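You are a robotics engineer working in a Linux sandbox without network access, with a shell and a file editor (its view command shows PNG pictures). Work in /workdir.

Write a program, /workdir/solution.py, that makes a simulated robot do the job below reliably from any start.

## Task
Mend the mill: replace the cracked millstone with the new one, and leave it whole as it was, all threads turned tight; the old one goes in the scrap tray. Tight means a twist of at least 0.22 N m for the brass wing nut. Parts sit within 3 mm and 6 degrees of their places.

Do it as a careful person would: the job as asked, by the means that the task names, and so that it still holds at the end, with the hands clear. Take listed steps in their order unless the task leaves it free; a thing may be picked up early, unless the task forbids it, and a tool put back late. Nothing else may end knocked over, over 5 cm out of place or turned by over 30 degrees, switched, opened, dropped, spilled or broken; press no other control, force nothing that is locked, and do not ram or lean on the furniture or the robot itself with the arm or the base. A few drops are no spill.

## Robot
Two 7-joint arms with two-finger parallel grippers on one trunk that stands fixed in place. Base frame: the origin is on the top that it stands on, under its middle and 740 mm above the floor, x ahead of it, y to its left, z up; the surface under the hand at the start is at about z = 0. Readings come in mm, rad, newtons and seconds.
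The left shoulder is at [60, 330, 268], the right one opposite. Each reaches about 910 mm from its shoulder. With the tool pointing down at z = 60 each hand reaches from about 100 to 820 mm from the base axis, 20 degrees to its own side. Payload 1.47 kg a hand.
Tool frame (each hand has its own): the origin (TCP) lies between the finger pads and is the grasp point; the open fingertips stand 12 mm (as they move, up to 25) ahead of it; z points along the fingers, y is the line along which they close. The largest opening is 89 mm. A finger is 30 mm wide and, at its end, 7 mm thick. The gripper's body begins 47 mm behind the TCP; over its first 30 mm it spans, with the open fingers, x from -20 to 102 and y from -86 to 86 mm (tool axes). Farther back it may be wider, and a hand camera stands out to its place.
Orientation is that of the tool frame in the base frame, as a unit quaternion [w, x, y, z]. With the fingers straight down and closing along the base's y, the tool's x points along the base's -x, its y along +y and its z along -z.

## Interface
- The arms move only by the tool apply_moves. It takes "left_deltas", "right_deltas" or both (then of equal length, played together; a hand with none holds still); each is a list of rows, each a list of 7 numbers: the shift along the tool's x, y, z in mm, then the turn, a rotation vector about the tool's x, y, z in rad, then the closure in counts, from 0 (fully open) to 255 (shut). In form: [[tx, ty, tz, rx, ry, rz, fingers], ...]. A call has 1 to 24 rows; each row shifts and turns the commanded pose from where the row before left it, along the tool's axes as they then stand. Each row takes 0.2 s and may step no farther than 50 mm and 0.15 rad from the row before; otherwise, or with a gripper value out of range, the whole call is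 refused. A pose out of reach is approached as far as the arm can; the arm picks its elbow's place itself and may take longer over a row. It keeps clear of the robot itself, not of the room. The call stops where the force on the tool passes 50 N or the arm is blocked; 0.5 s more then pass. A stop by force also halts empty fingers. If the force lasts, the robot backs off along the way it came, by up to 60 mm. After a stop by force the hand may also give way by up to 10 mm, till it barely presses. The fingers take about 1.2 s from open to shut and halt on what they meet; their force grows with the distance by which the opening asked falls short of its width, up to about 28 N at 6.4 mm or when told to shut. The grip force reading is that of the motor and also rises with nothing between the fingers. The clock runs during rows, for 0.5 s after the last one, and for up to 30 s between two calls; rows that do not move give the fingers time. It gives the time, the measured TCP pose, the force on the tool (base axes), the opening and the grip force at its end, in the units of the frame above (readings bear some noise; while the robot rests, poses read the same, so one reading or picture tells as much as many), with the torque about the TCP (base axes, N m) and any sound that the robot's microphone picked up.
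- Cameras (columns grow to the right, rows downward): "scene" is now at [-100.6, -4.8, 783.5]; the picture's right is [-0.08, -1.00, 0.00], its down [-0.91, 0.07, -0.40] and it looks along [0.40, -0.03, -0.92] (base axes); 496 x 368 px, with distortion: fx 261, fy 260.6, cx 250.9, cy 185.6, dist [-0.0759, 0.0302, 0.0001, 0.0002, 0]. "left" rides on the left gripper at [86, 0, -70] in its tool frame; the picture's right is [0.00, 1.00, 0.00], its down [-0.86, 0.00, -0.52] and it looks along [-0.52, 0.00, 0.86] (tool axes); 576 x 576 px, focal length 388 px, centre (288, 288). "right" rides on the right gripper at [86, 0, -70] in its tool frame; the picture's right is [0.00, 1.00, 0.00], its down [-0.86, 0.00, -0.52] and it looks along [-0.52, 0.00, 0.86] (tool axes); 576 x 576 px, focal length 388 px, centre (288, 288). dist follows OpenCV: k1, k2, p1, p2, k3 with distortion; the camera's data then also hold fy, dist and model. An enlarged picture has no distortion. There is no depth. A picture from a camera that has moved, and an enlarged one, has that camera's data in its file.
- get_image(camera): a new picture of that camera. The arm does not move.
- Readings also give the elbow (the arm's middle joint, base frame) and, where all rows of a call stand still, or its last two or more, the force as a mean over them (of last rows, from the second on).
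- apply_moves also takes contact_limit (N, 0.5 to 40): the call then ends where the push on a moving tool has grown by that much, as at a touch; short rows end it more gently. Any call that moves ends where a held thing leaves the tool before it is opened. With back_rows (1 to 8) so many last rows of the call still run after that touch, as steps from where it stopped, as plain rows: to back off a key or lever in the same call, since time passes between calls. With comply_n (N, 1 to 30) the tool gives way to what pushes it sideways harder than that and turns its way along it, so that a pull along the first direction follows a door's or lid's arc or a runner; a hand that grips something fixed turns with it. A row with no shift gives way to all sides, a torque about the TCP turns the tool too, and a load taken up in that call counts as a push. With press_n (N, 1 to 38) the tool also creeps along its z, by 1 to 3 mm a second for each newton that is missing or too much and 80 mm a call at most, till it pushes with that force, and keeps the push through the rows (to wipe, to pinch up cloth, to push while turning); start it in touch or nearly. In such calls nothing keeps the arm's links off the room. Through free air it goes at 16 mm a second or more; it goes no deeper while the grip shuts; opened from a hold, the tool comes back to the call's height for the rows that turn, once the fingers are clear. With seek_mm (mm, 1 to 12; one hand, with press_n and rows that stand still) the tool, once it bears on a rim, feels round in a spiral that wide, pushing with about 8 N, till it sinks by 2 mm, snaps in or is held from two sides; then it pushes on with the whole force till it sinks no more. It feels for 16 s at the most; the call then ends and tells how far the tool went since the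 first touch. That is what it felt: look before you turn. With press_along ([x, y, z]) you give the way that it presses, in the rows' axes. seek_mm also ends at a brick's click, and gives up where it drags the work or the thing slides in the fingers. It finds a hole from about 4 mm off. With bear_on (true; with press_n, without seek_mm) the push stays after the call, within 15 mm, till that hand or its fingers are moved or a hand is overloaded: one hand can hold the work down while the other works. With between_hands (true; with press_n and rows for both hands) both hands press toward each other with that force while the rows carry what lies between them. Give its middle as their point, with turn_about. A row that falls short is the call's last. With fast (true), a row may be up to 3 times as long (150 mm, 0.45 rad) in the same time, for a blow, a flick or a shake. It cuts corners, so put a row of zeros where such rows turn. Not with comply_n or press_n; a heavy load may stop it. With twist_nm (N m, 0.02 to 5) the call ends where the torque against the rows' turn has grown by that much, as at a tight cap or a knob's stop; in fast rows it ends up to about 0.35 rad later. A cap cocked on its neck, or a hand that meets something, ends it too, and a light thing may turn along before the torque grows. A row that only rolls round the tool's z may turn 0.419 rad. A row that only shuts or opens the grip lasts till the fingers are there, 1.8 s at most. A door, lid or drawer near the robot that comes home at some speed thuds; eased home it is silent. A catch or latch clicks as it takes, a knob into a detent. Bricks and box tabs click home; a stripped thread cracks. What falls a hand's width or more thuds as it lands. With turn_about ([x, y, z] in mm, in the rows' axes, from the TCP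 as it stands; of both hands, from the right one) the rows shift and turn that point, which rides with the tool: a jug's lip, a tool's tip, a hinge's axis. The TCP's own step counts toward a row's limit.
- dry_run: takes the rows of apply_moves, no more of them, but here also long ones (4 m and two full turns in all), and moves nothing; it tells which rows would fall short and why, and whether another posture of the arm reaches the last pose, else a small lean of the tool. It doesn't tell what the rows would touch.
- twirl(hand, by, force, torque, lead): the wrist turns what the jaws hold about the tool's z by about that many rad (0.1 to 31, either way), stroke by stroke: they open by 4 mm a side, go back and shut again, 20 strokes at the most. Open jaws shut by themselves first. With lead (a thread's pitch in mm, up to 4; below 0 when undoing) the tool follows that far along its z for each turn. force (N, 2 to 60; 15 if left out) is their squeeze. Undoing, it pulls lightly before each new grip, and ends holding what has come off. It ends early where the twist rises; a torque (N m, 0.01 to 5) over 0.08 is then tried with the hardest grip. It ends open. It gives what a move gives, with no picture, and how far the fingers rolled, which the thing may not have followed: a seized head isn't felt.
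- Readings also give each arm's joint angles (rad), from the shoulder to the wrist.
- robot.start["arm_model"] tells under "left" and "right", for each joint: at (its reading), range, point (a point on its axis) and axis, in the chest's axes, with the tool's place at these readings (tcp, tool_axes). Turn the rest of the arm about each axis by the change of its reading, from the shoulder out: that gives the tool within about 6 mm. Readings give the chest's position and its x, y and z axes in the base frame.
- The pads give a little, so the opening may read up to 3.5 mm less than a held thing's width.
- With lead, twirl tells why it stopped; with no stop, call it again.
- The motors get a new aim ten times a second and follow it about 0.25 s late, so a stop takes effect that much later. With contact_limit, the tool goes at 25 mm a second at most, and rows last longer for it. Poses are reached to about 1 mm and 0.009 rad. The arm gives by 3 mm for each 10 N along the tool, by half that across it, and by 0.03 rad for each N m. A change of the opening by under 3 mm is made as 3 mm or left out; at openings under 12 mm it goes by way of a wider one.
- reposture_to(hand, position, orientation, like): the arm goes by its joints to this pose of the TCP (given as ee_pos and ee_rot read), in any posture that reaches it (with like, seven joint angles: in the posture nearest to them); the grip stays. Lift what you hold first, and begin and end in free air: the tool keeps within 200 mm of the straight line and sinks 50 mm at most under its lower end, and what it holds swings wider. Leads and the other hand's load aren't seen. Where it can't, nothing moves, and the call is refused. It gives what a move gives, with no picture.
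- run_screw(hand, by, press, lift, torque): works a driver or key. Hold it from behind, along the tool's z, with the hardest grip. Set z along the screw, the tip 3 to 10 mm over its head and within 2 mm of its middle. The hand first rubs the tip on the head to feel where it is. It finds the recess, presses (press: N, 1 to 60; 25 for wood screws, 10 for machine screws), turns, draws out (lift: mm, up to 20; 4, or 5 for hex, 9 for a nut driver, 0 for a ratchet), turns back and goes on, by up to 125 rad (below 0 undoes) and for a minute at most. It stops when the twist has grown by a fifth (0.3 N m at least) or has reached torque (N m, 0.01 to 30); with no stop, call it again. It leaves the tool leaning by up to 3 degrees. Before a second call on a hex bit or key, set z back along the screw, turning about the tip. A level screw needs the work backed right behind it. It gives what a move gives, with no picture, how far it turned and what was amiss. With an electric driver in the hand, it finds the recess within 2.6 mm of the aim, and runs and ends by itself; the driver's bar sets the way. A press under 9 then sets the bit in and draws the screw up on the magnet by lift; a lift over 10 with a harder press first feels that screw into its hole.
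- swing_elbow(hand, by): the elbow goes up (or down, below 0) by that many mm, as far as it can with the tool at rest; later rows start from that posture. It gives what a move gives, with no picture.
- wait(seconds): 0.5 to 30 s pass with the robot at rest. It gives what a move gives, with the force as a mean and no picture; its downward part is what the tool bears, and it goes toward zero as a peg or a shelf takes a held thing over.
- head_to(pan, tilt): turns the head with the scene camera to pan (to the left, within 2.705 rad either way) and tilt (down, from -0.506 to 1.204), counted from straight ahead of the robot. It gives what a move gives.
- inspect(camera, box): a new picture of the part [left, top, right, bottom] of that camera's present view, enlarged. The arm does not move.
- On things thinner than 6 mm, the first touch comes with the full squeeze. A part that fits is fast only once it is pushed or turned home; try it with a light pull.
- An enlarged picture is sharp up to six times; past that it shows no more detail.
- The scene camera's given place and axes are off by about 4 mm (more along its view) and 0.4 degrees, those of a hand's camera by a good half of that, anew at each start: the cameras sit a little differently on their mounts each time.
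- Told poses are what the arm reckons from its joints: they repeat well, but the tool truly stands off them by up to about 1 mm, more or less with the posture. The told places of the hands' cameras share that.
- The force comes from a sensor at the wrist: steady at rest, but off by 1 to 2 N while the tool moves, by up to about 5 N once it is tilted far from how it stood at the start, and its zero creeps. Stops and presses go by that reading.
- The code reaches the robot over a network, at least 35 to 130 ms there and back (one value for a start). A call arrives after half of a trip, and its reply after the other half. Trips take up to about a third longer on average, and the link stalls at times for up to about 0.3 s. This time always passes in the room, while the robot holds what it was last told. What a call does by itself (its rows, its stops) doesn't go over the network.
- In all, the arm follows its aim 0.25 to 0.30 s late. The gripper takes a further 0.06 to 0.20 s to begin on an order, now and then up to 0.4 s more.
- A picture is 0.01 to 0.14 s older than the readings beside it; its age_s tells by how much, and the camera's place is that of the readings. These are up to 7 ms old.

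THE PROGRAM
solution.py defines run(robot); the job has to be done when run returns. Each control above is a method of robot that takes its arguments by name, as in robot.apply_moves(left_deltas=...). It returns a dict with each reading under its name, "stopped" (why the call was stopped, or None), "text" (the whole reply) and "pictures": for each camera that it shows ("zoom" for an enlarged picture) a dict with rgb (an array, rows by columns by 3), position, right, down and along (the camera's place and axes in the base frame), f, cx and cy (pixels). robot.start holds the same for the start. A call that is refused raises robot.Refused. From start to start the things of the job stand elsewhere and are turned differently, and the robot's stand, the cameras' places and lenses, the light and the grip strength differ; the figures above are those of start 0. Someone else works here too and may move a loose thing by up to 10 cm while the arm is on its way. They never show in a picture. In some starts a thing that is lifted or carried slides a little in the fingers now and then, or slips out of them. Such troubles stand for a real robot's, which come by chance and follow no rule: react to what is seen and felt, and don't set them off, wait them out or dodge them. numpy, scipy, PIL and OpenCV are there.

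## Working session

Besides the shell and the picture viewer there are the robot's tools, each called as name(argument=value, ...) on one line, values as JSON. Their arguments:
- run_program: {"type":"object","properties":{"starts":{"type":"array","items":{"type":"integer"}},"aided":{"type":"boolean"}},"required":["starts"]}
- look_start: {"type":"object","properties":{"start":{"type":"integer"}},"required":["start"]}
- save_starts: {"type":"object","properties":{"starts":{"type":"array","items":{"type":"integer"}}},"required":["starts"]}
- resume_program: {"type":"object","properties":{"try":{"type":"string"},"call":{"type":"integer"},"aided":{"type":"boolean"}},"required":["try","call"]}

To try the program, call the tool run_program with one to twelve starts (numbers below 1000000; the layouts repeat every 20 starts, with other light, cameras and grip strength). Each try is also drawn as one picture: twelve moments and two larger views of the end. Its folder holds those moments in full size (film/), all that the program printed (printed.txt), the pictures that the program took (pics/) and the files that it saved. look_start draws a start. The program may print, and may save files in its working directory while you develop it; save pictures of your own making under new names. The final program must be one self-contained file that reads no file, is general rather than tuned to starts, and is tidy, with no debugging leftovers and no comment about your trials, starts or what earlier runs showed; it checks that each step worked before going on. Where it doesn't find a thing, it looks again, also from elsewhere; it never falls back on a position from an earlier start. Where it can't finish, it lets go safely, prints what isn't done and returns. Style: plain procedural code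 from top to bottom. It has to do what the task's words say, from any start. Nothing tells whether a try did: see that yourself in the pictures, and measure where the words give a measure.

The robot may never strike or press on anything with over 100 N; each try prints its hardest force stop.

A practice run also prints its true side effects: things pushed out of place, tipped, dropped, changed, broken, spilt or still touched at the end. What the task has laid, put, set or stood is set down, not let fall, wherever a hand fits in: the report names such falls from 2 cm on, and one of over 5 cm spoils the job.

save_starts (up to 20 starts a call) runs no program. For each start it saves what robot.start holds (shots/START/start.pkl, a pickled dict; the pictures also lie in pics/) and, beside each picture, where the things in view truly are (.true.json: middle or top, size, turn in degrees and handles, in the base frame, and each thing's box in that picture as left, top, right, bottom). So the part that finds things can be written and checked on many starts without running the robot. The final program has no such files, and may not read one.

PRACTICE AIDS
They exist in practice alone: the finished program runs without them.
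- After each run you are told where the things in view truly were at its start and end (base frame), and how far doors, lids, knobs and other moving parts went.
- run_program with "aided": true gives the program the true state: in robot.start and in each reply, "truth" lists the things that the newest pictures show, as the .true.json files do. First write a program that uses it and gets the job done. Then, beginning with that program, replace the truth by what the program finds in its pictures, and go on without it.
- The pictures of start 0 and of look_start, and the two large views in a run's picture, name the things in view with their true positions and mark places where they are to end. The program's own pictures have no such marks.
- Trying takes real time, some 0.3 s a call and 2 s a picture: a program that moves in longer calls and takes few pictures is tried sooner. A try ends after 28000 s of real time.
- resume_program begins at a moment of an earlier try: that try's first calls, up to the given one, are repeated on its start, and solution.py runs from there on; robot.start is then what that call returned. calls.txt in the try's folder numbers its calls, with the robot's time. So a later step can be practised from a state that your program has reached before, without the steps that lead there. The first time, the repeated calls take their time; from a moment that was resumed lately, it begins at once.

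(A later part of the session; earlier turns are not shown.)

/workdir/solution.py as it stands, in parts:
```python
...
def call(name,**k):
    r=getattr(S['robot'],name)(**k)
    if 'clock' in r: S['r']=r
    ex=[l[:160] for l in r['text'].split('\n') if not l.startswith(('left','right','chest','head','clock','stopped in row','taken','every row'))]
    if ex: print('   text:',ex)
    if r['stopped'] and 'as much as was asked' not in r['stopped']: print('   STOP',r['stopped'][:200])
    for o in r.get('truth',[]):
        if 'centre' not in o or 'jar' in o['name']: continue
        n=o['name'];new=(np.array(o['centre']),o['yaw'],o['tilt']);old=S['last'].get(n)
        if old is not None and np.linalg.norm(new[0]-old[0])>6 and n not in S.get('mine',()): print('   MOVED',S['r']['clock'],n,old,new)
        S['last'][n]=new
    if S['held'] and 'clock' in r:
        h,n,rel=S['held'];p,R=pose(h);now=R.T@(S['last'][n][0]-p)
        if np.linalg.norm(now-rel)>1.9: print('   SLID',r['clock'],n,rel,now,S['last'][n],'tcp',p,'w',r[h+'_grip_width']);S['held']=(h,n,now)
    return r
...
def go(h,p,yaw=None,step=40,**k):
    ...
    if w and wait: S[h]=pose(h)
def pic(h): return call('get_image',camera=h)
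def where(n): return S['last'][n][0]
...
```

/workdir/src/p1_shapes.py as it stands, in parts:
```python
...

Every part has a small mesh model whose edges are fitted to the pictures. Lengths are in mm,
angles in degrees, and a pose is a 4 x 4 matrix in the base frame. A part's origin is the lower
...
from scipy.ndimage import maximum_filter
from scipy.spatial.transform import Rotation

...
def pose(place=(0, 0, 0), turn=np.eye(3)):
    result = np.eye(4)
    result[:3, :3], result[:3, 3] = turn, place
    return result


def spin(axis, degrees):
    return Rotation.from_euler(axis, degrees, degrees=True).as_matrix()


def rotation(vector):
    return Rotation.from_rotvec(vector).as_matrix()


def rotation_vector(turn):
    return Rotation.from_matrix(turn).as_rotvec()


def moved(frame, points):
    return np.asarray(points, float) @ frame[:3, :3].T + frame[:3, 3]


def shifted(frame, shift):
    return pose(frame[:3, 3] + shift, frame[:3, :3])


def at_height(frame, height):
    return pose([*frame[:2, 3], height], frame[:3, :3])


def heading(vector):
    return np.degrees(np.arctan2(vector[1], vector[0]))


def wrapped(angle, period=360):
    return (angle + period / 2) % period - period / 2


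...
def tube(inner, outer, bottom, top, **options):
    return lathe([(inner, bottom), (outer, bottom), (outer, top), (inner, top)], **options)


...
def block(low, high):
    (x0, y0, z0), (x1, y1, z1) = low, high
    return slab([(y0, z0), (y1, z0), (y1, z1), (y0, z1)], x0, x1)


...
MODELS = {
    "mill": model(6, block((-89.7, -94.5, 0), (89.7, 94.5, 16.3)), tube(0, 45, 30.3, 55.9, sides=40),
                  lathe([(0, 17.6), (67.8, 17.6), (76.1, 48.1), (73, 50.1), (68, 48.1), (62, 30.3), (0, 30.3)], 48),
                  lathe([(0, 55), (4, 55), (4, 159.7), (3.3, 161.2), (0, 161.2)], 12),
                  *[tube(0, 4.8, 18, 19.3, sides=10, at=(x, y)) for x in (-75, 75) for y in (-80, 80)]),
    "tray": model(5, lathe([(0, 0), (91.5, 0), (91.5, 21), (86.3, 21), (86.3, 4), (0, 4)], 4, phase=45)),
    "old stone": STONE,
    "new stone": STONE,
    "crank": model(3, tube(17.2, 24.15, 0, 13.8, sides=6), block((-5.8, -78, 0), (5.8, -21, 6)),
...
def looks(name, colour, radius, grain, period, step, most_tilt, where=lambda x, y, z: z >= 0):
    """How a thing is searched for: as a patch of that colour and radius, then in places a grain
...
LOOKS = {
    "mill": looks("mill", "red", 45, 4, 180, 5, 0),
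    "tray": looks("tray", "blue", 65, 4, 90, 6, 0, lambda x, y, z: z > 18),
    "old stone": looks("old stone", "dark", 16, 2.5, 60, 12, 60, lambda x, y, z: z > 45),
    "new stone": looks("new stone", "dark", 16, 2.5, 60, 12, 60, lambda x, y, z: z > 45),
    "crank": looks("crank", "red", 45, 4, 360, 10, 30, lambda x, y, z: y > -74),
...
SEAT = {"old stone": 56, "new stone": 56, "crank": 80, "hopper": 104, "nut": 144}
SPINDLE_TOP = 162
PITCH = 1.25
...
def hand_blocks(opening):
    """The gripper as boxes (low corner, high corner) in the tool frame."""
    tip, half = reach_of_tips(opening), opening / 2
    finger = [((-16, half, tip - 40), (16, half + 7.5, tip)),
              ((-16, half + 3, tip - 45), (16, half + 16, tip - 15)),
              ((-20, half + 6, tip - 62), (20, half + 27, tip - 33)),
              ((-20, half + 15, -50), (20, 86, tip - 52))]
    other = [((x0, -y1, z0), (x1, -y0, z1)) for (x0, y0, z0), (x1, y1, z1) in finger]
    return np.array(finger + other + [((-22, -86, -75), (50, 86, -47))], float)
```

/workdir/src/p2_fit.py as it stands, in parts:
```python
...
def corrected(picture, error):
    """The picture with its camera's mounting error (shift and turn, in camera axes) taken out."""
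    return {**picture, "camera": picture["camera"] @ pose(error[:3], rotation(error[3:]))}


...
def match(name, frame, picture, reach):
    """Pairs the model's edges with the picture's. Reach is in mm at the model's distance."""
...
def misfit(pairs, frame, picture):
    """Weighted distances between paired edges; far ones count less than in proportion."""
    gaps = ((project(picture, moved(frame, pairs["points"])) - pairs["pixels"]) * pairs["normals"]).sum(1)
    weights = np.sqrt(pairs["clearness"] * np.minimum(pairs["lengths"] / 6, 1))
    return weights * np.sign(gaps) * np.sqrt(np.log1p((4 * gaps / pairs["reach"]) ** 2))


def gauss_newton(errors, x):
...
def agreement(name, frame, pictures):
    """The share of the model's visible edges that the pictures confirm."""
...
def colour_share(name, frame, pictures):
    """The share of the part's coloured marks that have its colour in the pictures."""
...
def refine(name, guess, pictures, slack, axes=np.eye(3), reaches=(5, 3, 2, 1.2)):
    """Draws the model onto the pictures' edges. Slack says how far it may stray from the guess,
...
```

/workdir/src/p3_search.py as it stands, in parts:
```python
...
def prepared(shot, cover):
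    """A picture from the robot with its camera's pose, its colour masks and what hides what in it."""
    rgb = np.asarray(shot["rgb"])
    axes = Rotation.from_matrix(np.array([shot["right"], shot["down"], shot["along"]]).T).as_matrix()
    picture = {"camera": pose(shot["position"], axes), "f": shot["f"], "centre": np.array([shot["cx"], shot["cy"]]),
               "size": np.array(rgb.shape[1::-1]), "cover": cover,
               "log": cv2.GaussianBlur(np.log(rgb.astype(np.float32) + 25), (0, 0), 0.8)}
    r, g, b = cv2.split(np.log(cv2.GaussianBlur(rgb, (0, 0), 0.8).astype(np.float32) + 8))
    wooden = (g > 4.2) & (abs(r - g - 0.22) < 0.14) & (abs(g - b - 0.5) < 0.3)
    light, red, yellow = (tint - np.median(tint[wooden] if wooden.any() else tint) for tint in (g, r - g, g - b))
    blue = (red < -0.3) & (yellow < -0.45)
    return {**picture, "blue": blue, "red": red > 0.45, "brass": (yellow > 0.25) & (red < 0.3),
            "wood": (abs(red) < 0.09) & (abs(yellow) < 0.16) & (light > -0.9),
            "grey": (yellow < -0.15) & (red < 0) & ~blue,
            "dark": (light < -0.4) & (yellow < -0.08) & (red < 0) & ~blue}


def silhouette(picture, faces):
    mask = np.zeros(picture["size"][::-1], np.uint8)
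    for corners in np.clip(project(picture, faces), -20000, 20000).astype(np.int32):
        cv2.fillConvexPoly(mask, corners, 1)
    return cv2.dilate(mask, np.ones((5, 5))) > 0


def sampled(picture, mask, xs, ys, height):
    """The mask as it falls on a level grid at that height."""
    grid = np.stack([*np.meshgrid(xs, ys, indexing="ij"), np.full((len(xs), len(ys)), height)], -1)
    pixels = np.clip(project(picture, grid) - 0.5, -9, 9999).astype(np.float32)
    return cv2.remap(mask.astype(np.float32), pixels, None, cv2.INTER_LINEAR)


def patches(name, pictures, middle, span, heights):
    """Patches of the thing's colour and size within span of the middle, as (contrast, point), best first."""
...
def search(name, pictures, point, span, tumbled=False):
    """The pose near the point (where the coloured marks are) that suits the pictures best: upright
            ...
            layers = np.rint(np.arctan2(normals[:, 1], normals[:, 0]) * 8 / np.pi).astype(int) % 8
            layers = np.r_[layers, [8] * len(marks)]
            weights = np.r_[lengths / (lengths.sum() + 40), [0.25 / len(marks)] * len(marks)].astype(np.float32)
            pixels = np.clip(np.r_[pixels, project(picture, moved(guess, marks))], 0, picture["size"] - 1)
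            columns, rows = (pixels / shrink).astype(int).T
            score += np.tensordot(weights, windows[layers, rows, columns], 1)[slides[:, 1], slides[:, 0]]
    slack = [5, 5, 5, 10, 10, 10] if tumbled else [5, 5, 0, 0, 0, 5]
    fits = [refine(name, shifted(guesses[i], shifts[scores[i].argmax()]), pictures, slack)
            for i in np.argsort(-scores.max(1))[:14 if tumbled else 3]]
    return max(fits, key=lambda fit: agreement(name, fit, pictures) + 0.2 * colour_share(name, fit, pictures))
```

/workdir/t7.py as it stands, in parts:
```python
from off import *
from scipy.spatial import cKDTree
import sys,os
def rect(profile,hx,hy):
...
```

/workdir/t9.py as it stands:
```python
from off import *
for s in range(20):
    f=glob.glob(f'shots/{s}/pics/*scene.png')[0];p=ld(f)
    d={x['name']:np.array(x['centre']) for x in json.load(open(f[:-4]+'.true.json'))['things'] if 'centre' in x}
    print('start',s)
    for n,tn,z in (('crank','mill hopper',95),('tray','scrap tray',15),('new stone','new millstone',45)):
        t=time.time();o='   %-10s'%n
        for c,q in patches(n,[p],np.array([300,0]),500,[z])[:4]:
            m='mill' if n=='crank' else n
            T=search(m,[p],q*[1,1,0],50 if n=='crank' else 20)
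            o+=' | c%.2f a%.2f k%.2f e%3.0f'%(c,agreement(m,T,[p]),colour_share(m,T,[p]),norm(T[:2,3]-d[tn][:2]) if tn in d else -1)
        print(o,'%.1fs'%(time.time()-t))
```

```bash
cd /workdir; python - <<'E'
s=open('src/p1_shapes.py').read()
s=s.replace('''looks("mill", "red", 45, 4, 180, 5, 0),''','''looks("mill", "brown", 90, 4, 180, 6, 0, lambda x, y, z: (z > 15) & (np.hypot(x, y) > 82)),''')
s=s.replace('''lambda x, y, z: z > 18),''','''lambda x, y, z: (z > 3) & (np.hypot(x, y) > 52)),''')
s=s.replace('from scipy.spatial.transform','from scipy.spatial import cKDTree\nfrom scipy.spatial.transform')
s=s.replace('''((-22, -86, -75), (50, 86, -47))], float)
''','''((-22, -86, -75), (50, 86, -47))], float)


CAMERA_AND_WRIST = np.array([((40, -25, -105), (103, 25, -47)), ((-45, -86, -260), (60, 86, -77))], float)


def faces_of(blocks):
    return np.concatenate([block(low, high) for low, high in blocks])
''')
s=s.replace('SPINDLE_TOP = 162','TRUNK = tube(0, 45, 0, 650, sides=12)\nSPINDLE_TOP = 162')
open('src/p1_shapes.py','w').write(s)
s=open('src/p3_search.py').read()
s=s.replace('''            "grey": (yellow''','''            "brown": (red > 0.06) & (red < 0.45) & (light < -0.35) & (yellow < 0.1),
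            "grey": (yellow''')
s=s.replace("[:14 if tumbled else 3]]","[:14 if tumbled else 4]]")
s=s.replace('''    return max(fits, key=lambda fit: agreement(name, fit, pictures) + 0.2 * colour_share(name, fit, pictures))
''','''    return max(fits, key=lambda fit: belief(name, fit, pictures))


def belief(name, frame, pictures):
    """How well the pictures bear out that pose, by edges and by colour."""
    return agreement(name, frame, pictures) * min(1, 0.5 + 1.5 * colour_share(name, frame, pictures))


def marks_point(name, frame):
    """The point at which to search for a thing that stands upright about there."""
    return np.r_[moved(frame, LOOKS[name]["marks"].mean(0))[:2], frame[2, 3]]


def sight(name, picture, near, span):
    """The likeliest pose of a thing that stands within span of the point and at its height, or None."""
    heights = [near[2] + LOOKS[name]["marks"][:, 2].mean()]
    fits = [search(name, [picture], np.r_[point[:2], near[2]], 12 + LOOKS[name]["radius"] / 2)
            for _, point in patches(name, [picture], near, span, heights)[:4]]
    return max(fits, key=lambda fit: belief(name, fit, [picture]), default=None)


def alike(name, frame, wanted):
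    """Of the poses in which the thing looks the same, the one turned most nearly as wanted."""
    period = LOOKS[name]["period"]
    turn = heading((frame[:3, :3].T @ wanted[:3, :3])[:, 0])
    return frame @ pose(turn=spin("z", period * round(turn / period)))
''')
open('src/p3_search.py','w').write(s)
E
cat > src/p4_robot.py <<'E'
# ---------------------------------------------------------------- the robot

class Mishap(Exception):
    """A step went wrong, and may be tried again."""


class Stuck(Exception):
    """The job cannot go on."""


SIDE = {"left": 1, "right": -1}
SHOULDER = {"left": np.array([60, 330]), "right": np.array([60, -330])}
MAP_X, MAP_Y = np.arange(-150, 850, 5), np.arange(-900, 900, 5)

state = {}         # the robot, its last readings, the working hand and what is known of the cameras
world = {}         # name: pose, for each thing whose place is known
last_seen = {}     # name: pose, for each thing that has gone from its place
held = {}          # name: pose in the tool frame, for what the working hand carries


def reading(name):
    return state["readings"][state["hand"] + "_" + name]


def tool():
    w, x, y, z = reading("ee_rot")
    return pose(reading("ee_pos"), Rotation.from_quat([x, y, z, w]).as_matrix())


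def lose(name):
    held.pop(name, None)
    if name in world:
        last_seen[name] = world.pop(name)


def call(control, **arguments):
    """Works a control of the robot and keeps track of what the hand carries."""
    try:
        reply = getattr(state["robot"], control)(**arguments)
    except state["robot"].Refused as refusal:
        raise Mishap(f"{control} was refused: {refusal}") from refusal
    if "clock" in reply:
        state["readings"] = reply
        if held and reading("grip_width") < state["held width"] - 5:
            names = list(held)
            for name in names:
                lose(name)
            raise Mishap(f"the {names[0]} slipped out of the fingers")
        for name, frame in held.items():
            world[name] = tool() @ frame
    return reply


def play(rows, **options):
    """Plays rows with the working hand; tells whether they were stopped."""
    rows = [[*map(float, row), state["closure"][state["hand"]]] for row in rows]
    for first in range(0, len(rows), 24):
        if call("apply_moves", **{state["hand"] + "_deltas": rows[first:first + 24]}, **options)["stopped"]:
            return True
    return False


def set_jaws(opening, at_once=True):
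    state["closure"][state["hand"]] = float(np.clip((89.5 - opening) / 0.353, 0, 255)) if opening else 255
    if opening:
        held.clear()
    if at_once:
        play(np.zeros((2, 6)))


def pointing_down(place, yaw, lean=0):
    """A tool pose; at yaw 0 the camera is on the robot's side, and a positive lean lifts it."""
    return pose(place, spin("ZY", [yaw, 180 + lean]))


def yaw_of(frame):
    return heading(frame[:3, 1]) - 90


def bearing(frame):
    return heading(frame[:2, 3] - SHOULDER[state["hand"]])


def wrist():
    """The last joint's angle, anticlockwise from above."""
    return SIDE[state["hand"]] * np.degrees(reading("joint angles")[6])


def wrist_at(frame):
    """About where the last joint would stand at that pose."""
    return wrapped(yaw_of(frame) - bearing(frame) - 180)


def turn_to(goal):
    """The turn about the vertical that leads to the goal without passing the wrist's stop."""
    turn = yaw_of(goal) - yaw_of(tool())
    estimate = wrist_at(goal) - wrist() + wrapped(bearing(goal) - bearing(tool()))
    return estimate + wrapped(turn - estimate)


def between(start, goal, turn, count):
    """Poses in even steps from start (left out) to goal, with that turn about the vertical."""
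    rest = rotation_vector(start[:3, :3].T @ spin("z", -turn) @ goal[:3, :3])
    return [pose(start[:3, 3] + share * (goal[:3, 3] - start[:3, 3]),
                 spin("z", share * turn) @ start[:3, :3] @ rotation(share * rest))
            for share in np.arange(1, count + 1) / count]


def rows_through(frames, step, angle=0.14):
    """Rows that lead the tool through the poses."""
    rows, here = [], tool()
    for frame in frames:
        change = inv(here) @ frame
        count = int(max(norm(change[:3, 3]) / step, norm(rotation_vector(change[:3, :3])) / angle)) + 1
        for there in between(here, frame, 0, count):
            change = inv(here) @ there
            rows.append([*change[:3, 3], *rotation_vector(change[:3, :3])])
            here = there
    return rows


def follow(frames, step):
    """Moves through free air, and checks that the tool has arrived."""
    stopped = play(rows_through(frames, step) + [np.zeros(6)])
    for _ in range(2):
        error = inv(tool()) @ frames[-1]
        if stopped or norm(error[:3, 3]) < 5 and norm(rotation_vector(error[:3, :3])) < 0.04:
            break
        stopped = play(rows_through(frames[-1:], 15) + [np.zeros(6)])
    if stopped or norm(tool()[:3, 3] - frames[-1][:3, 3]) > 8:
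        raise Mishap("the hand did not get where it was sent")


def feel_to(goal, force, step=5):
    """Moves slowly to the goal; tells whether the tool met something on the way."""
    return play(rows_through([goal], step), contact_limit=force)


def roll(degrees, rise=0, per_row=23, **options):
    """Turns the downward tool anticlockwise; tells whether it was stopped."""
    count = int(abs(degrees) / per_row) + 1
    return play([[0, 0, -rise / count, 0, 0, -np.radians(degrees) / count]] * count, **options)


# ---------------------------------------------------------------- keeping clear of things

def plan_of(points, margin):
    """The cells of the table map that lie within the margin of one of the points."""
    cells = np.full((len(MAP_X), len(MAP_Y)), 255, np.uint8)
    i, j = np.rint((points[:, :2] - [MAP_X[0], MAP_Y[0]]) / 5).astype(int).T
    cells[np.clip(i, 0, len(MAP_X) - 1), np.clip(j, 0, len(MAP_Y) - 1)] = 0
    return cv2.distanceTransform(cells, cv2.DIST_L2, 5) * 5 < margin


def skins(names):
    return np.concatenate([np.zeros((0, 3))] + [moved(world[name], MODELS[name]["skin"]) for name in names])


def clutter():
    """Points on the things that have no model: wherever no picture has shown the bare table."""
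    square = np.ones((7, 7), np.uint8)
    bare = cv2.morphologyEx(state["bare table"].astype(np.uint8), cv2.MORPH_OPEN, square[:4, :4]) > 0
    known = plan_of(skins(set(world) - set(held)), 30)
    taken = cv2.morphologyEx((~bare & ~known).astype(np.uint8), cv2.MORPH_OPEN, square)
    heights = np.minimum(20 + 8 * cv2.distanceTransform(taken, cv2.DIST_L2, 5), 270)
    i, j = np.nonzero(taken[::2, ::2])
    return np.stack([MAP_X[2 * i], MAP_Y[2 * j], heights[2 * i, 2 * j]], 1)


def count_inside(cloud, frame, blocks, margin):
    local = moved(inv(frame), cloud[norm(cloud - frame[:3, 3], axis=1) < 260])[:, None]
    return ((local > blocks[:, 0] - margin) & (local < blocks[:, 1] + margin)).all(2).any(1).sum()


def route(goal):
    """Poses that lead up, across and to a place straight over the goal, as low as is safe."""
    start, turn = tool(), turn_to(goal)
    distance = norm(goal[:2, 3] - start[:2, 3])
    frames = [start] + between(start, goal, turn, int(max(distance / 25, abs(turn) / 7.5)) + 1)
    corners = faces_of([*hand_blocks(20), *hand_blocks(88), *CAMERA_AND_WRIST]).reshape(-1, 3)
    bulk = np.concatenate([corners] + [moved(frame, MODELS[name]["points"]) for name, frame in held.items()])
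    cloud = np.concatenate([skins(set(world) - set(held)), clutter()])
    needs = []
    for frame in frames:
        offsets = bulk @ frame[:3, :3].T
        radii = norm(offsets[:, :2], axis=1)
        order = np.argsort(radii)
        hang = np.maximum.accumulate(-offsets[order[::-1], 2])[::-1]
        gaps = norm(cloud[:, :2] - frame[:2, 3], axis=1) - 20
        over = cloud[:, 2] + np.interp(gaps, radii[order], hang, right=-999)
        needs.append(max(over.max() + 12, hang[0] + (60 if held else 110)))
    needs[-1] = max(needs[-1], goal[2, 3])
    if not held:
        needs[0] = max(needs[0], start[2, 3])
    along = np.linspace(0, distance, len(frames))
    heights = (np.array(needs) - (1.5 if held else 0.7) * abs(along[:, None] - along)).max(1)
    return [at_height(frame, height) for frame, height in zip(frames, heights)] + [at_height(goal, needs[-1])]


def in_reach(frames):
    picks = np.unique(np.r_[np.linspace(0, len(frames) - 1, 12).astype(int), max(len(frames) - 2, 0)])
    rows = [[*row, 0] for row in np.array(rows_through([frames[i] for i in picks], 2000, 3)).tolist()]
    return "every row is in reach" in call("dry_run", **{state["hand"] + "_deltas": rows})["text"]


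def travel(goal):
    follow(route(goal), 28 if held else 45)


def best_pose(options, blocks):
    """Of the (cost, tool pose, note) options, the cheapest that is clear of things and within reach."""
    solid, loose = skins(set(world) - set(held)), clutter()
    loose = np.concatenate([loose * [1, 1, share] for share in (0.3, 0.65, 1)])
    tree, ranked = cKDTree(solid), []
    for cost, frame, note in options:
        shape = np.concatenate([blocks(note), CAMERA_AND_WRIST])
        way_in = [frame @ pose([0, 0, -back]) for back in (0, 20, 40)]
        if moved(frame, faces_of(shape))[..., 2].min() < -1 or any(count_inside(solid, f, shape, -1.5) for f in way_in):
            continue
        cost += 0.1 * min(count_inside(solid, frame, shape[-3:], 10), 50) + 0.5 * count_inside(loose, frame, shape, 10)
        for name, part in held.items():
            points = moved(frame @ part, MODELS[name]["points"])
            cost += 0.2 * (tree.query(points[points[:, 2] > 25], distance_upper_bound=7)[0] < 7).sum() * (note == "tray")
        strain = abs(wrist_at(frame))
        ranked.append((cost + (strain / 150) ** 2 + max(0, strain - 140) / 5, frame, note))
    for _, frame, note in sorted(ranked, key=lambda option: option[0])[:25]:
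        if in_reach(route(frame) + [frame]):
            return frame, note
    return None, None


def hover(point, height, wrists=(0, 50, -50, 100, -100, 140, -140)):
    """Brings the hand over the point, with the first of those wrist angles that reaches."""
    place = pose([point[0], point[1], height])
    for angle in wrists:
        frames = route(pointing_down(place[:3, 3], bearing(place) + 180 + angle))
        if in_reach(frames):
            follow(frames, 28 if held else 45)
            return True
    return False


def rest():
    """Takes the working hand up and out of the way, to its own side."""
    side = SIDE[state["hand"]]
    return any(hover([x, world["mill"][1, 3] + side * y], 420) for x, y in ((380, 400), (400, 330), (450, 250)))


E
cat > src/p5_look.py <<'E'
# ---------------------------------------------------------------- looking

def covers():
    return {name: moved(frame, MODELS[name]["faces"]) for name, frame in world.items()}


def take_in(shot, error):
    """Prepares a picture, and notes in the map where it shows the bare table."""
    fingers = moved(tool(), faces_of(hand_blocks(reading("grip_width"))))
    picture = corrected(prepared(shot, {**covers(), "hand": fingers}), error)
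    picture["clear"] = ~silhouette(picture, fingers)
    state["bare table"] |= sampled(picture, picture["wood"] & picture["clear"], MAP_X, MAP_Y, 0) > 0.9
    return picture


def look():
    hand = state["hand"]
    return take_in(call("get_image", camera=hand)["pictures"][hand], state["camera error"].get(hand, np.zeros(6)))


def look_from_head(point=None):
    """A picture of the whole table or, with the head turned to a point, a closer one."""
    height, width = np.shape(state["robot"].start["pictures"]["scene"]["rgb"])[:2]
    box = [0, 0, width, height]
    if point is not None:
        sight_line = np.r_[point[:2], 0] - state["robot"].start["pictures"]["scene"]["position"]
        call("head_to", pan=float(np.arctan2(sight_line[1], sight_line[0])),
             tilt=float(min(1.2, np.arctan2(-sight_line[2], norm(sight_line[:2])))))
        box = [width // 5, height // 6, width * 4 // 5, height * 5 // 6]
    picture = take_in(call("inspect", camera="scene", box=box)["pictures"]["zoom"], np.zeros(6))
    picture["clear"] &= ~silhouette(picture, TRUNK)
    return picture


def convincing(name, frame, pictures):
    return frame is not None and belief(name, frame, pictures) > 0.33


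def on_spindle(name):
    return name in world and name in SEAT and name not in held and tilt(world[name]) < 12 and \
        norm(world[name][:2, 3] - world["mill"][:2, 3]) < 4


def move_mill(frame):
    change = frame @ inv(world["mill"])
    for name in [name for name in world if on_spindle(name)] + ["mill"]:
        world[name] = change @ world[name]


def calibrate():
    """Finds how the hand's camera sits on its mount, from views of the mill all round."""
    pictures = []
    views = [(-130, 0, 0, 270), (-45, 0, 0, 215), (45, 0, 50, 290), (130, 0, 0, 230)]
    for angle, dx, dy, height in sorted(views, key=lambda view: view[0] * np.sign(wrist()), reverse=True):
        if hover(world["mill"][:2, 3] + [dx, dy], height, [angle, angle * 0.7]):
            pictures.append(look())
    if len(pictures) < 3:
        raise Mishap("the hand cannot look at the mill from all round")
    move_mill(alike("mill", search("mill", pictures, marks_point("mill", world["mill"]), 24), world["mill"]))
    names = ["mill"] + [name for name in world if on_spindle(name) and name != "crank"]
    spread = np.array([2, 2, 4, 0.004, 0.004, 0.004])

    def errors(x):
        change = world["mill"] @ pose([x[6], x[7], 0], spin("z", x[8])) @ inv(world["mill"])
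        return np.concatenate([x[:6], x[6:] / 10] + [
            misfit(pairs, change @ world[name], corrected(picture, x[:6] * spread))
            for pairs, name, picture in paired if pairs])

    x = np.zeros(9)
    for reach in (7, 5, 4, 3, 2, 1.5, 1.2):
        for picture in pictures:
            picture["cover"].update(covers())
        paired = [(match(name, world[name], corrected(picture, x[:6] * spread), reach), name, picture)
                  for name in names for picture in pictures]
        x = gauss_newton(errors, x)
        move_mill(world["mill"] @ pose([x[6], x[7], 0], spin("z", x[8])))
        x[6:] = 0
    pictures = [corrected(picture, x[:6] * spread) for picture in pictures]
    if agreement("mill", world["mill"], pictures) < 0.4:
        raise Mishap("the views of the mill do not agree")
    state["camera error"][state["hand"]] = x[:6] * spread
    return pictures


def use(hand):
    if hand != state["hand"]:
        rest()
        state["hand"] = hand
    if hand not in state["camera error"]:
        calibrate()


def measure(name, picture):
    """Updates the pose of a thing from a close picture, or notes that it has gone."""
    guess = world[name]
    if on_spindle(name) or tilt(guess) > 5:
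        fit = refine(name, guess, [picture], [2, 2, 1, 0.5, 0.5, 5])
    else:
        fit = search(name, [picture], marks_point(name, guess), 12)
        if not convincing(name, fit, [picture]):
            fit = sight(name, picture, guess[:3, 3], 130)
    if convincing(name, fit, [picture]):
        world[name] = alike(name, fit, guess)
    else:
        lose(name)
    return name in world


def measure_load(picture):
    """Updates how the carried parts sit in the fingers."""
    for name in held:
        slack = [2, 0.5, 2, 1, 3, 12 if name == "nut" else 2]
        starts = [world[name], shifted(world[name], [0, 0, -5])]
        fits = [refine(name, start, [picture], slack, tool()[:3, :3]) for start in starts]
        fit = max(fits, key=lambda frame: belief(name, frame, [picture]))
        if convincing(name, fit, [picture]):
            world[name] = alike(name, fit, world[name])
            held[name] = inv(tool()) @ world[name]


def examine(name, point):
    """Looks at a patch from three sides, and finds out whether the thing lies there, and how."""
    height = max(point[2] + 130, 170)
    pictures = [look() for angles in ((-100, -70, -130), (0, 30, -30), (100, 70, 130)) if hover(point, height, angles)]
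    if len(pictures) < 2:
        return False
    for _, centre in patches(name, pictures, point, 90, np.arange(5, 175, 5))[:2]:
        fit = search(name, pictures, centre, 8 * LOOKS[name]["grain"], tumbled=True)
        if tilt(fit) < 5:
            upright = pose(fit[:3, 3], spin("z", heading(fit[:3, 0])))
            fit = refine(name, upright, pictures, [2, 2, 2, 0, 0, 5])
        if convincing(name, fit, pictures):
            world[name] = alike(name, fit, last_seen.get(name, fit))
            return True
    return False


def outlooks(near):
    """Pictures in which a lost thing may show: from over its last place, from the head, from all round."""
    for angles in ((-90, -60, -30), (90, 60, 30)):
        if hover(near, 330, angles):
            yield look()
    rest()
    yield look_from_head(near)
    for way in range(0, 360, 60):
        if hover(near[:2] + spin("z", way)[:2, 0] * 230, 330):
            yield look()
    rest()
    yield look_from_head()


def find(name):
    """Searches for a thing whose place is not known."""
    near, tried = last_seen.get(name, world["mill"])[:3, 3], []
    height = LOOKS[name]["marks"][:, 2].mean()
    for picture in outlooks(near):
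        around = cv2.dilate(state["bare table"].astype(np.uint8), np.ones((9, 9))) | plan_of(skins(world), 60)
        spots = [(contrast / (300 + norm(point[:2] - near[:2])), point)
                 for contrast, point in patches(name, [picture], near, 500, [height])
                 if (around & plan_of(point[None], 5)).any() and all(norm(point - other) > 40 for other in tried)]
        for _, point in sorted(spots, key=lambda spot: -spot[0])[:2]:
            tried.append(point)
            first = state["hand"]
            for hand in (first, "right" if first == "left" else "left"):
                if norm(point[:2] - SHOULDER[hand]) < 680 and (hand == first or not held):
                    use(hand)
                    if examine(name, point):
                        return
                    break
    raise Stuck(f"the {name} is not to be found")


def survey():
    """Finds the mill, the tray and the new stone from the head, then the mill's parts from the hand."""
    for point in (None, (300, 0), (300, 300), (300, -300)):
        picture = look_from_head(point)
        for name in ("mill", "tray", "new stone"):
            if name not in world and (name == "mill" or "mill" in world):
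                fit = sight(name, picture, np.array([300, 0, 0]), 550)
                if convincing(name, fit, [picture]):
                    world[name] = fit
                if name == "mill" and name in world:
                    for part in ("old stone", "hopper"):
                        world[part] = at_height(fit, SEAT[part])
                    picture["cover"].update(covers())
        if "mill" in world:
            break
    else:
        raise Stuck("the mill is not to be found")
    world["mill"] = alike("mill", world["mill"], np.eye(4))
    world["crank"] = at_height(world["mill"], SEAT["crank"])
    state["hand"] = "right"
    rest()
    state["hand"] = "left"
    pictures = calibrate()
    for name in ("crank", "old stone", "nut"):
        seat = at_height(world["mill"], SEAT[name])
        world[name] = alike(name, search(name, pictures, marks_point(name, seat), 28 if name == "crank" else 3), seat)
        if not (convincing(name, world[name], pictures) and on_spindle(name)):
            raise Mishap(f"the {name} is not to be made out on the mill")
    state["places"] = {name: world[name].copy() for name in ("crank", "hopper", "nut")}
    state["places"]["new stone"] = at_height(world["crank"], SEAT["new stone"])


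E
cat > src/p6_job.py <<'E'
# ---------------------------------------------------------------- handling the parts

# For each part: the tool's yaws in the part's frame, the height of the grasp point, the part's
# width there and the opening with which the fingers come.
GRIPS = {
    "nut": ((90, 270), 27, 16.7, 52),
    "hopper": ((90, 270), 41, 54, 80),
    "old stone": (range(0, 360, 60), 64, 28, 50),
    "new stone": (range(0, 360, 60), 57, 28, 56),
    "crank": ((60, 120, 240, 300), 26.5, 42, 62),
}
LOWEST_OVER_SPINDLE = 116.5    # any lower, and the palm would meet the spindle's tip


def seat_options(name):
    """The poses on the mill in which the part is as it was at first."""
    period = 180 if name == "hopper" else LOOKS[name]["period"]
    place = np.r_[world["mill"][:2, 3], SEAT[name]]
    return [pose(place, state["places"][name][:3, :3] @ spin("z", yaw)) for yaw in range(0, 360, period)]


def grip_options(name):
    yaws, height, width, opening = GRIPS[name]
    for yaw in yaws:
        grip = pointing_down([0, 0, height], yaw)
        strain = min(abs(wrist_at(seat @ grip)) for seat in seat_options(name)) if name in state["places"] else 0
        yield max(0, strain - 135) / 3, world[name] @ grip, (grip, width, opening)


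def grip_blocks(note):
    _, width, opening = note
    return np.concatenate([hand_blocks(width + 6), hand_blocks(opening)])


def approach(name):
    """Puts the open fingers of a hand round the part, wherever it is; gives its width there."""
    for _ in range(5):
        if name not in world:
            find(name)
        for hand in ("left", "right"):
            use(hand)
            goal, note = best_pose(grip_options(name), grip_blocks)
            if note:
                break
        else:
            lose(name)
            raise Mishap(f"neither hand can get at the {name}")
        grip, width, opening = note
        set_jaws(opening, at_once=False)
        travel(shifted(goal, [0, 0, 75]))
        if not measure(name, look()) or norm((world[name] @ grip - goal)[:3, 3]) > 20:
            continue
        if norm(rotation_vector((inv(goal) @ world[name] @ grip)[:3, :3])) > 0.2:
            continue
        goal = world[name] @ grip
        follow([goal @ pose([0, 0, -45])], 25)
        feel_to(goal, 7)
        if measure(name, look()) and norm((world[name] @ grip - tool())[:3, 3]) < 5:
            feel_to(world[name] @ grip, 7)
            return width
        follow([tool() @ pose([0, 0, -45])], 15)
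    raise Mishap(f"the fingers cannot be put round the {name}")


def close_on(name, width):
    set_jaws(0)
    if abs(reading("grip_width") - width) > 4:
        raise Mishap(f"the fingers did not close properly on the {name}")


def stroke_back(frame, way):
    """Lets go of the nut and comes back by half a turn from that pose, for the next stroke."""
    set_jaws(GRIPS["nut"][3])
    roll(-180 * way)
    frame = pose(frame[:3, 3], spin("z", -180 * way) @ frame[:3, :3])
    follow([frame], 10)
    return frame


def unscrew(width):
    """Undoes the nut until it comes away at a light pull."""
    frame = pointing_down([*world["mill"][:2, 3], world["nut"][2, 3] + GRIPS["nut"][1]], yaw_of(tool()))
    for _ in range(20):
        sweep = max(105 - wrist(), 5)
        close_on("nut", width)
        if roll(sweep, PITCH * sweep / 360):
            raise Mishap("the nut does not turn")
        frame = pose(frame[:3, 3] + [0, 0, PITCH * sweep / 360], spin("z", sweep) @ frame[:3, :3])
        world["nut"] = frame @ inv(pointing_down([0, 0, GRIPS["nut"][1]], 90 + 21))
        if world["nut"][2, 3] > SEAT["nut"] + 6:
            before = tool()
            feel_to(shifted(before, [0, 0, 5]), 8, step=1.5)
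            if tool()[2, 3] > before[2, 3] + 3:
                world["nut"] = tool() @ inv(before) @ world["nut"]
                return
        frame = stroke_back(frame, 1)
    raise Mishap("the nut does not come off")


def take(name):
    """Grips the part and lifts it free."""
    width = approach(name)
    threaded = on_spindle(name)
    riders = [name]
    if "crank" in world and name.endswith("stone") and \
            norm(world["crank"][:3, 3] - moved(world[name], [0, 0, 24])) < 8:
        riders.append("crank")
    if name == "nut" and threaded:
        unscrew(width)
    else:
        close_on(name, width)
    state["held width"] = reading("grip_width")
    for rider in riders:
        held[rider] = inv(tool()) @ world[rider]
    rise = SPINDLE_TOP + 8 - world[name][2, 3] if threaded else 30
    follow([shifted(tool(), [0, 0, rise])], 10)


def let_go(name):
    """Opens the fingers, lifts the hand, and looks how what it carried has come to lie."""
    names = list(held)
    set_jaws(GRIPS[name][3])
    follow([shifted(tool(), [0, 0, 70])], 20)
    picture = look()
    for part in names:
        measure(part, picture)


def set_down(name, goal):
    """Lowers the part until it bears on what is under the goal pose of the tool, and lets go."""
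    follow([shifted(goal, [0, 0, 25])], 20)
    if not feel_to(shifted(goal, [0, 0, -4]), 5 if name.endswith("stone") else 3, step=3):
        feel_to(shifted(goal, [0, 0, -10]), 3, step=2)
    if tool()[2, 3] > goal[2, 3] + 12:
        feel_to(shifted(goal, [0, 0, -2]), 6, step=2)
    if tool()[2, 3] > goal[2, 3] + 12:
        raise Mishap(f"something is in the way of the {name}")
    let_go(name)


def held_blocks(_):
    return np.concatenate([hand_blocks(reading("grip_width") + 6), hand_blocks(GRIPS[next(iter(held))][3])])


def free_spots(name):
    """Places on the bare table with room round them, the handiest first."""
    taken = np.concatenate([skins(set(world) - set(held)), clutter()])
    room = 150 if "crank" in held else 120 if name.endswith("stone") else 90
    i, j = np.nonzero(~plan_of(taken, room)[::4, ::4])
    spots = np.stack([MAP_X[4 * i], MAP_Y[4 * j]], 1)
    reach = norm(spots - SHOULDER[state["hand"]], axis=1)
    aside = SIDE[state["hand"]] * (spots - world["mill"][:2, 3])[:, 1]
    cost = norm(spots - world["mill"][:2, 3], axis=1) + 2 * np.maximum(80 - aside, 0)
    cost += 5 * np.maximum(abs(reach - 420) - 180, 0) + 5 * np.maximum(200 - spots[:, 0], 0)
    return spots[np.argsort(cost)]


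def put_on_table(name):
    for spot in free_spots(name)[:40:8]:
        now = heading(world[name][:3, 0])
        options = [(abs(turn) / 90, pose([*spot, 0], spin("z", now + turn)) @ inv(held[name]), "table")
                   for turn in range(-180, 180, 30)]
        goal, note = best_pose(options, held_blocks)
        if note:
            travel(goal)
            measure_load(look())
            return set_down(name, at_height(goal @ held[name], 0) @ inv(held[name]) if False else
                            shifted(goal, [0, 0, -(goal @ held[name])[2, 3]]))
    raise Stuck(f"there is no room to put the {name} down")


def put_in_tray(name):
    for _ in range(4):
        if "tray" not in world:
            find("tray")
        now, floor = heading(world[name][:3, 0]), world["tray"][:3, 3] + [0, 0, 4]
        options = [(abs(turn) / 90, pose(floor, spin("z", now + turn)) @ inv(held[name]), "tray")
                   for turn in range(-180, 180, 30)]
        goal, note = best_pose(options, held_blocks)
        if not note:
            raise Mishap("the hand cannot get at the tray")
        travel(goal)
        picture = look()
        measure_load(picture)
        if measure("tray", picture) and norm(world["tray"][:2, 3] - floor[:2]) < 25:
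            floor = world["tray"][:3, 3] + [0, 0, 4]
            return set_down(name, shifted(goal, floor - (goal @ held[name])[:3, 3]))
    raise Mishap("the tray is not where it was seen")


def put_on_mill(name):
    """Threads the part onto the spindle (the crank: onto the stone's boss) and lowers it to its seat."""
    options = [(0, shifted(seat, [0, 0, 30]) @ inv(held[name]), seat) for seat in seat_options(name)]
    goal, seat = best_pose(options, held_blocks)
    if goal is None:
        return put_on_table(name)
    travel(goal)
    picture = look()
    move_mill(refine("mill", world["mill"], [picture], [1, 1, 0, 0, 0, 0], reaches=(2, 1.2)))
    measure_load(picture)
    seat = alike(name, seat_options(name)[0], seat) if name != "hopper" else pose(
        [*world["mill"][:2, 3], SEAT[name]], seat[:3, :3])
    mouth, bottom = SPINDLE_TOP, 151 if name == "nut" else SEAT[name]
    if name == "crank":
        boss = alike("new stone", world["new stone"], seat)
        seat, mouth = at_height(boss, SEAT[name]), SEAT["hopper"]

    def with_part_at(height):
        frame = at_height(seat, height) @ inv(held[name])
        return at_height(frame, max(frame[2, 3], LOWEST_OVER_SPINDLE))

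    def has_reached(height):
        return tool()[2, 3] < with_part_at(height)[2, 3] + 2.5

    for height in (mouth + 8, mouth + 4, mouth + 1.5):
        follow([with_part_at(height)], 12)
    for _ in range(3):
        if not has_reached(mouth - 7):
            feel_to(with_part_at(mouth - 8), 4, step=2)
        if has_reached(mouth - 7):
            feel_to(shifted(tool(), [0, 0, with_part_at(bottom - 1)[2, 3] - tool()[2, 3]]), 4 if name == "nut" else 12)
        if has_reached(bottom + 1):
            return let_go(name)
        play(np.zeros((2, 6)), press_n=6, seek_mm=4)
    follow([shifted(tool(), [0, 0, SPINDLE_TOP + 10 - world[name][2, 3]])], 8)
    raise Mishap(f"the {name} does not go down onto its seat")


def is_at(name, place):
    if name not in world or name in held or tilt(world[name]) > 4:
        return False
    height = world[name][2, 3]
    if place == "mill":
        return on_spindle(name) and height < SEAT[name] + (10 if name == "nut" else 2.5)
    if place == "tray":
        return "tray" in world and abs(moved(inv(world["tray"]), world[name][:3, 3])[:2]).max() < 20 and height < 7
    return height < 3


def recover():
    """After a mishap: opens empty fingers and lifts the hand a little."""
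    if not held:
        set_jaws(min(reading("grip_width") + 25, 88) if reading("grip_width") > 8 else 50)
    play(rows_through([shifted(tool(), [0, 0, 0 if held else 60])], 10))


def persist(step, *arguments, tries=7):
    """Carries out a step, and again after each mishap."""
    for _ in range(tries):
        try:
            return step(*arguments)
        except Mishap as mishap:
            print(f"Trying again: {mishap}.")
            try:
                recover()
            except Mishap as further:
                print(f"Also, {further}.")
    raise Stuck("the same step keeps going wrong")


def bring(name, place):
    """Takes the part to the mill, the tray or the table, and checks that it has arrived."""
    if name not in held:
        take(name)
    {"mill": put_on_mill, "tray": put_in_tray, "table": put_on_table}[place](name)
    if not is_at(name, place):
        raise Mishap(f"the {name} is not yet as it should be")


def tighten():
    """Screws the nut down and ends with small turns until the wrist reads a firm twist."""
    width = approach("nut")
    if not is_at("nut", "mill"):
        follow([tool() @ pose([0, 0, -45])], 15)
        bring("nut", "mill")
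        width = approach("nut")
    lowest = SEAT["nut"] + GRIPS["nut"][1] - 0.3
    frame = pointing_down([*world["mill"][:2, 3], world["nut"][2, 3] + GRIPS["nut"][1]], yaw_of(tool()))
    for _ in range(20):
        sweep = min(-95 - wrist(), -5)
        rise = max(PITCH * sweep / 360, min(lowest - frame[2, 3], 0))
        idle = reading("torque")[2]
        close_on("nut", width)
        if roll(sweep, rise, per_row=15, twist_nm=0.3):
            for _ in range(10):
                roll(-3)
                if call("wait", seconds=0.5)[state["hand"] + "_torque"][2] - idle > 0.45:
                    set_jaws(GRIPS["nut"][3])
                    world["nut"] = pose([*frame[:2, 3], SEAT["nut"]], spin("z", yaw_of(tool()) - 90 + 21))
                    follow([shifted(tool(), [0, 0, 70])], 20)
                    if not measure("nut", look()) or world["nut"][2, 3] > SEAT["nut"] + 2:
                        raise Mishap("the nut has jammed before its seat")
                    return
            frame = pointing_down(frame[:3, 3], yaw_of(tool()))
        else:
            frame = pose(frame[:3, 3] + [0, 0, rise], spin("z", sweep) @ frame[:3, :3])
        frame = stroke_back(frame, -1)
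    raise Mishap("the nut does not get tight")


def check_all():
    """Looks at the finished mill and at the tray once more."""
    pictures = [look() for angles in ((-90, -60), (60, 90)) if hover(world["mill"][:2, 3], 250, angles)]
    for name, place in state["places"].items():
        world[name] = refine(name, world[name], pictures, [2, 2, 2, 1, 1, 3])
        turned = abs(wrapped(heading(world[name][:3, 0]) - heading(place[:3, 0])))
        if not (convincing(name, world[name], pictures) and is_at(name, "mill")) or name == "crank" and turned > 6:
            raise Stuck(f"the {name} does not sit as it did")
    hover(world.get("tray", last_seen.get("tray"))[:2, 3], 200)
    picture = look()
    for name in ("tray", "old stone"):
        if name not in world or not measure(name, picture):
            find(name)
    if not is_at("old stone", "tray"):
        bring("old stone", "tray")


STEPS = [
    ("find the mill and its parts", survey),
    ("take the wing nut off", bring, "nut", "table"),
    ("take the hopper off", bring, "hopper", "table"),
    ("put the cracked stone in the scrap tray", bring, "old stone", "tray"),
    ("fit the new stone", bring, "new stone", "mill"),
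    ("put the crank back", bring, "crank", "mill"),
    ("put the hopper back", bring, "hopper", "mill"),
    ("put the wing nut back", bring, "nut", "mill"),
    ("tighten the wing nut", tighten),
    ("check the work", check_all),
]


def run(robot):
    for record in (world, last_seen, held):
        record.clear()
    state.update({"robot": robot, "readings": robot.start, "hand": "left", "closure": {"left": 0, "right": 0},
                  "camera error": {}, "bare table": np.zeros((len(MAP_X), len(MAP_Y)), bool)})
    for number, (_, *step) in enumerate(STEPS):
        try:
            persist(*step)
        except Stuck as trouble:
            print(f"Stopped: {trouble}. Not done: {'; '.join(words for words, *_ in STEPS[number:])}.")
            break
    else:
        print("The mill is mended and the cracked stone is in the scrap tray.")
    try:
        if held:
            persist(lambda: held and put_on_table(next(iter(held))), tries=3)
        if "mill" in world:
            persist(rest, tries=2)
    except Stuck as trouble:
        print(f"The hand could not be put away: {trouble}.")
E
cat > devlog.py <<'E'


# ================= dev instrumentation =================
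import time as _time, pickle as _pickle, sys as _sys
np.set_printoptions(precision=1,suppress=True,linewidth=200)
_T={};_TN={'nut':'brass wing nut','hopper':'mill hopper','old stone':'cracked millstone','new stone':'new millstone','crank':'mill crank','tray':'scrap tray'}
_C={'nut':[0,0,11.5],'hopper':[0,0,20],'old stone':[0,0,24],'new stone':[0,0,24],'crank':[0,-5.3,29],'tray':[0,0,11]}
_n=[0];_LOG=open('log.txt','w')
def _p(*a): print('%5.0f #%d'%(state['readings']['clock'],_n[0]),*a,file=_LOG,flush=True)
def _s(T): return 'None' if T is None else '(%.1f %.1f %.1f) yaw %.1f tilt %.1f'%(*T[:3,3],heading(T[:3,0]),tilt(T))
def _e(name,T):
    t=_T.get(_TN.get(name))
    if t is None or T is None: return ''
    return 'err %s true yaw %.0f tilt %.0f'%(moved(T,_C[name])-t['centre'],t['yaw']+90,t['tilt'])
def _tl(): return 'tool (%.1f %.1f %.1f) yaw %.1f wr %.0f w %.1f F %s Tz %.2f'%(*tool()[:3,3],yaw_of(tool()),wrist(),reading('grip_width'),reading('wrist_force'),reading('torque')[2])
class _Rob:
    def __init__(s,r): s.r=r;s.start=r.start;s.Refused=r.Refused
    def __getattr__(s,k):
        def f(**a):
            r=getattr(s.r,k)(**a);_n[0]+=1
            for o in r.get('truth',[]):
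                if 'centre' in o: _T[o['name']]=o
            ex=[l[:200] for l in r['text'].split('\n') if l and not l.startswith(('left','right','chest','head','clock','stopped in row','taken','every row'))]
            if ex: _p('      text:',k,ex[:2])
            if r['stopped'] and 'as much as was asked' not in r['stopped']: _p('      STOP',r['stopped'][:150])
            return r
        return f
def _wrap(n,after):
    f=globals()[n]
    def g(*a,**k):
        try: r=f(*a,**k)
        except Exception as e: _p('   !!',n,type(e).__name__,e,_tl());raise
        after(r,*a,**k);return r
    globals()[n]=g
_wrap('convincing',lambda r,n,T,P:_p('   conv',n,len(P),_s(T),'a %.2f k %.2f'%(agreement(n,T,P),colour_share(n,T,P)) if T is not None else '',r,_e(n,T)))
_wrap('calibrate',lambda r:_p('CAL',state['hand'],state['camera error'][state['hand']][:3],(state['camera error'][state['hand']][3:]*573).round()/10,_s(world['mill']),['%.2f'%agreement('mill',world['mill'],[p]) for p in r]))
_wrap('feel_to',lambda r,g,f,**k:_p('   feel',g[:3,3],f,'hit' if r else '',_tl()))
_wrap('follow',lambda r,F,s:_p('   at',tool()[:3,3]-F[-1][:3,3],_tl()))
_wrap('roll',lambda r,*a,**k:(r or abs(a[0])<6) and _p('   roll',a,r,_tl()))
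_wrap('close_on',lambda r,n,w:_p('   closed',n,_tl()))
_wrap('measure_load',lambda r,p:[_p('   load',n,T[:3,3],np.degrees(np.arccos(-T[2,2])).round(1),'%.1f'%heading(T[:3,0])) for n,T in held.items()])
_wrap('move_mill',lambda r,T:state['hand'] in state['camera error'] and _p('   mill',_s(T)))
_wrap('take',lambda r,n:_p('TAKEN',n,state['hand']))
_wrap('let_go',lambda r,n:_p('LETGO',n))
_wrap('recover',lambda r:_p('RECOVER'))
_wrap('examine',lambda r,n,p:_p('EXAMINE',n,p,r))
_run=run
def run(robot):
    t=_time.time();c=_time.process_time()
    if '_setup' in globals(): _setup()
    try: _run(_Rob(robot))
    finally: print('real %.0f cpu %.0f'%(_time.time()-t,_time.process_time()-c))
E
cat > mk.sh <<'E'
#!/bin/bash
# mk.sh [dev] [extra.py]
cd /workdir
cat src/p[1-9]_*.py > solution.py
[ "$1" = dev ] && cat devlog.py $2 >> solution.py
python -c "import solution" && rm -f log.txt; wc -l solution.py
E
chmod +x mk.sh; cat > x_cal.py <<'E'
def _stone():
    approach('new stone');_p('OK',state['hand'])
    follow([shifted(tool(),[0,0,60])],20)
    hover(world['mill'][:2,3],260)
def _setup(): STEPS[1:]=[('stone',_stone)]
E
./mk.sh dev x_cal.py; python t9.py 2>&1 | head -0
```

```text
1323 solution.py
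```

run_program(starts=[4,10], aided=true)

```text
start 4: the program ran to its end; ended at 182 s after 122 calls; force stops 0; side effects: none; picture: runs/014_start4/film.png
truly, at the start (base frame, mm): new millstone middle [120.0, -153.0, 24.0], turned 51.0 degrees; mill crank middle [330.0, 55.0, 109.0], turned -90.0 degrees; mill hopper middle [330.0, 60.0, 124.0], turned -90.0 degrees; brass wing nut middle [330.0, 60.0, 155.0], turned -90.0 degrees; cracked millstone middle [330.0, 60.0, 80.0], turned -90.0 degrees; scrap tray top [300.0, 270.0, 4.0], turned -90.0 degrees; corn mill leaflet middle [629.0, -147.0, 133.0], turned -90.0 degrees; scrap tray middle [300.0, 270.0, 11.0], turned -90.0 degrees
truly, at the end (base frame, mm): new millstone middle [120.0, -153.0, 24.0], turned 51.0 degrees; mill crank middle [330.0, 55.0, 109.0], turned -90.0 degrees; mill hopper middle [330.0, 60.0, 124.0], turned -90.0 degrees; brass wing nut middle [330.0, 60.0, 155.0], turned -90.0 degrees; cracked millstone middle [330.0, 60.0, 80.0], turned -90.0 degrees; scrap tray top [300.0, 270.0, 4.0], turned -90.0 degrees; canning jar middle [520.0, 660.0, 63.0], turned -104.0 degrees
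The mill is mended and the cracked stone is in the scrap tray.
real 344 cpu 25

start 10: the program ran to its end; ended at 68 s after 41 calls; force stops 0; side effects: none; picture: runs/014_start10/film.png
truly, at the start (base frame, mm): new millstone middle [302.0, -66.0, 24.0], turned 86.0 degrees; mill crank middle [280.0, 105.0, 109.0], turned -90.0 degrees; mill hopper middle [280.0, 110.0, 124.0], turned -90.0 degrees; brass wing nut middle [280.0, 110.0, 155.0], turned -90.0 degrees; cracked millstone middle [280.0, 110.0, 80.0], turned -90.0 degrees; scrap tray top [250.0, 320.0, 4.0], turned -90.0 degrees; corn mill leaflet middle [492.0, -144.0, 133.0], turned -98.0 degrees; canning jar middle [470.0, 710.0, 63.0], turned -104.0 degrees
truly, at the end (base frame, mm): new millstone middle [302.0, -66.0, 24.0], turned 86.0 degrees; mill crank middle [280.0, 105.0, 109.0], turned -90.0 degrees; mill hopper middle [280.0, 110.0, 124.0], turned -90.0 degrees; brass wing nut middle [280.0, 110.0, 155.0], turned -90.0 degrees; cracked millstone middle [280.0, 110.0, 80.0], turned -90.0 degrees; scrap tray top [250.0, 320.0, 4.0], turned -90.0 degrees; corn mill leaflet middle [492.0, -144.0, 133.0], turned -98.0 degrees; canning jar middle [470.0, 710.0, 63.0], turned -104.0 degrees; canning jar middle [650.0, 510.0, 84.0], turned -76.0 degrees; canning jar middle [610.0, 630.0, 63.0], turned -90.0 degrees
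The mill is mended and the cracked stone is in the scrap tray.
real 119 cpu 9
```

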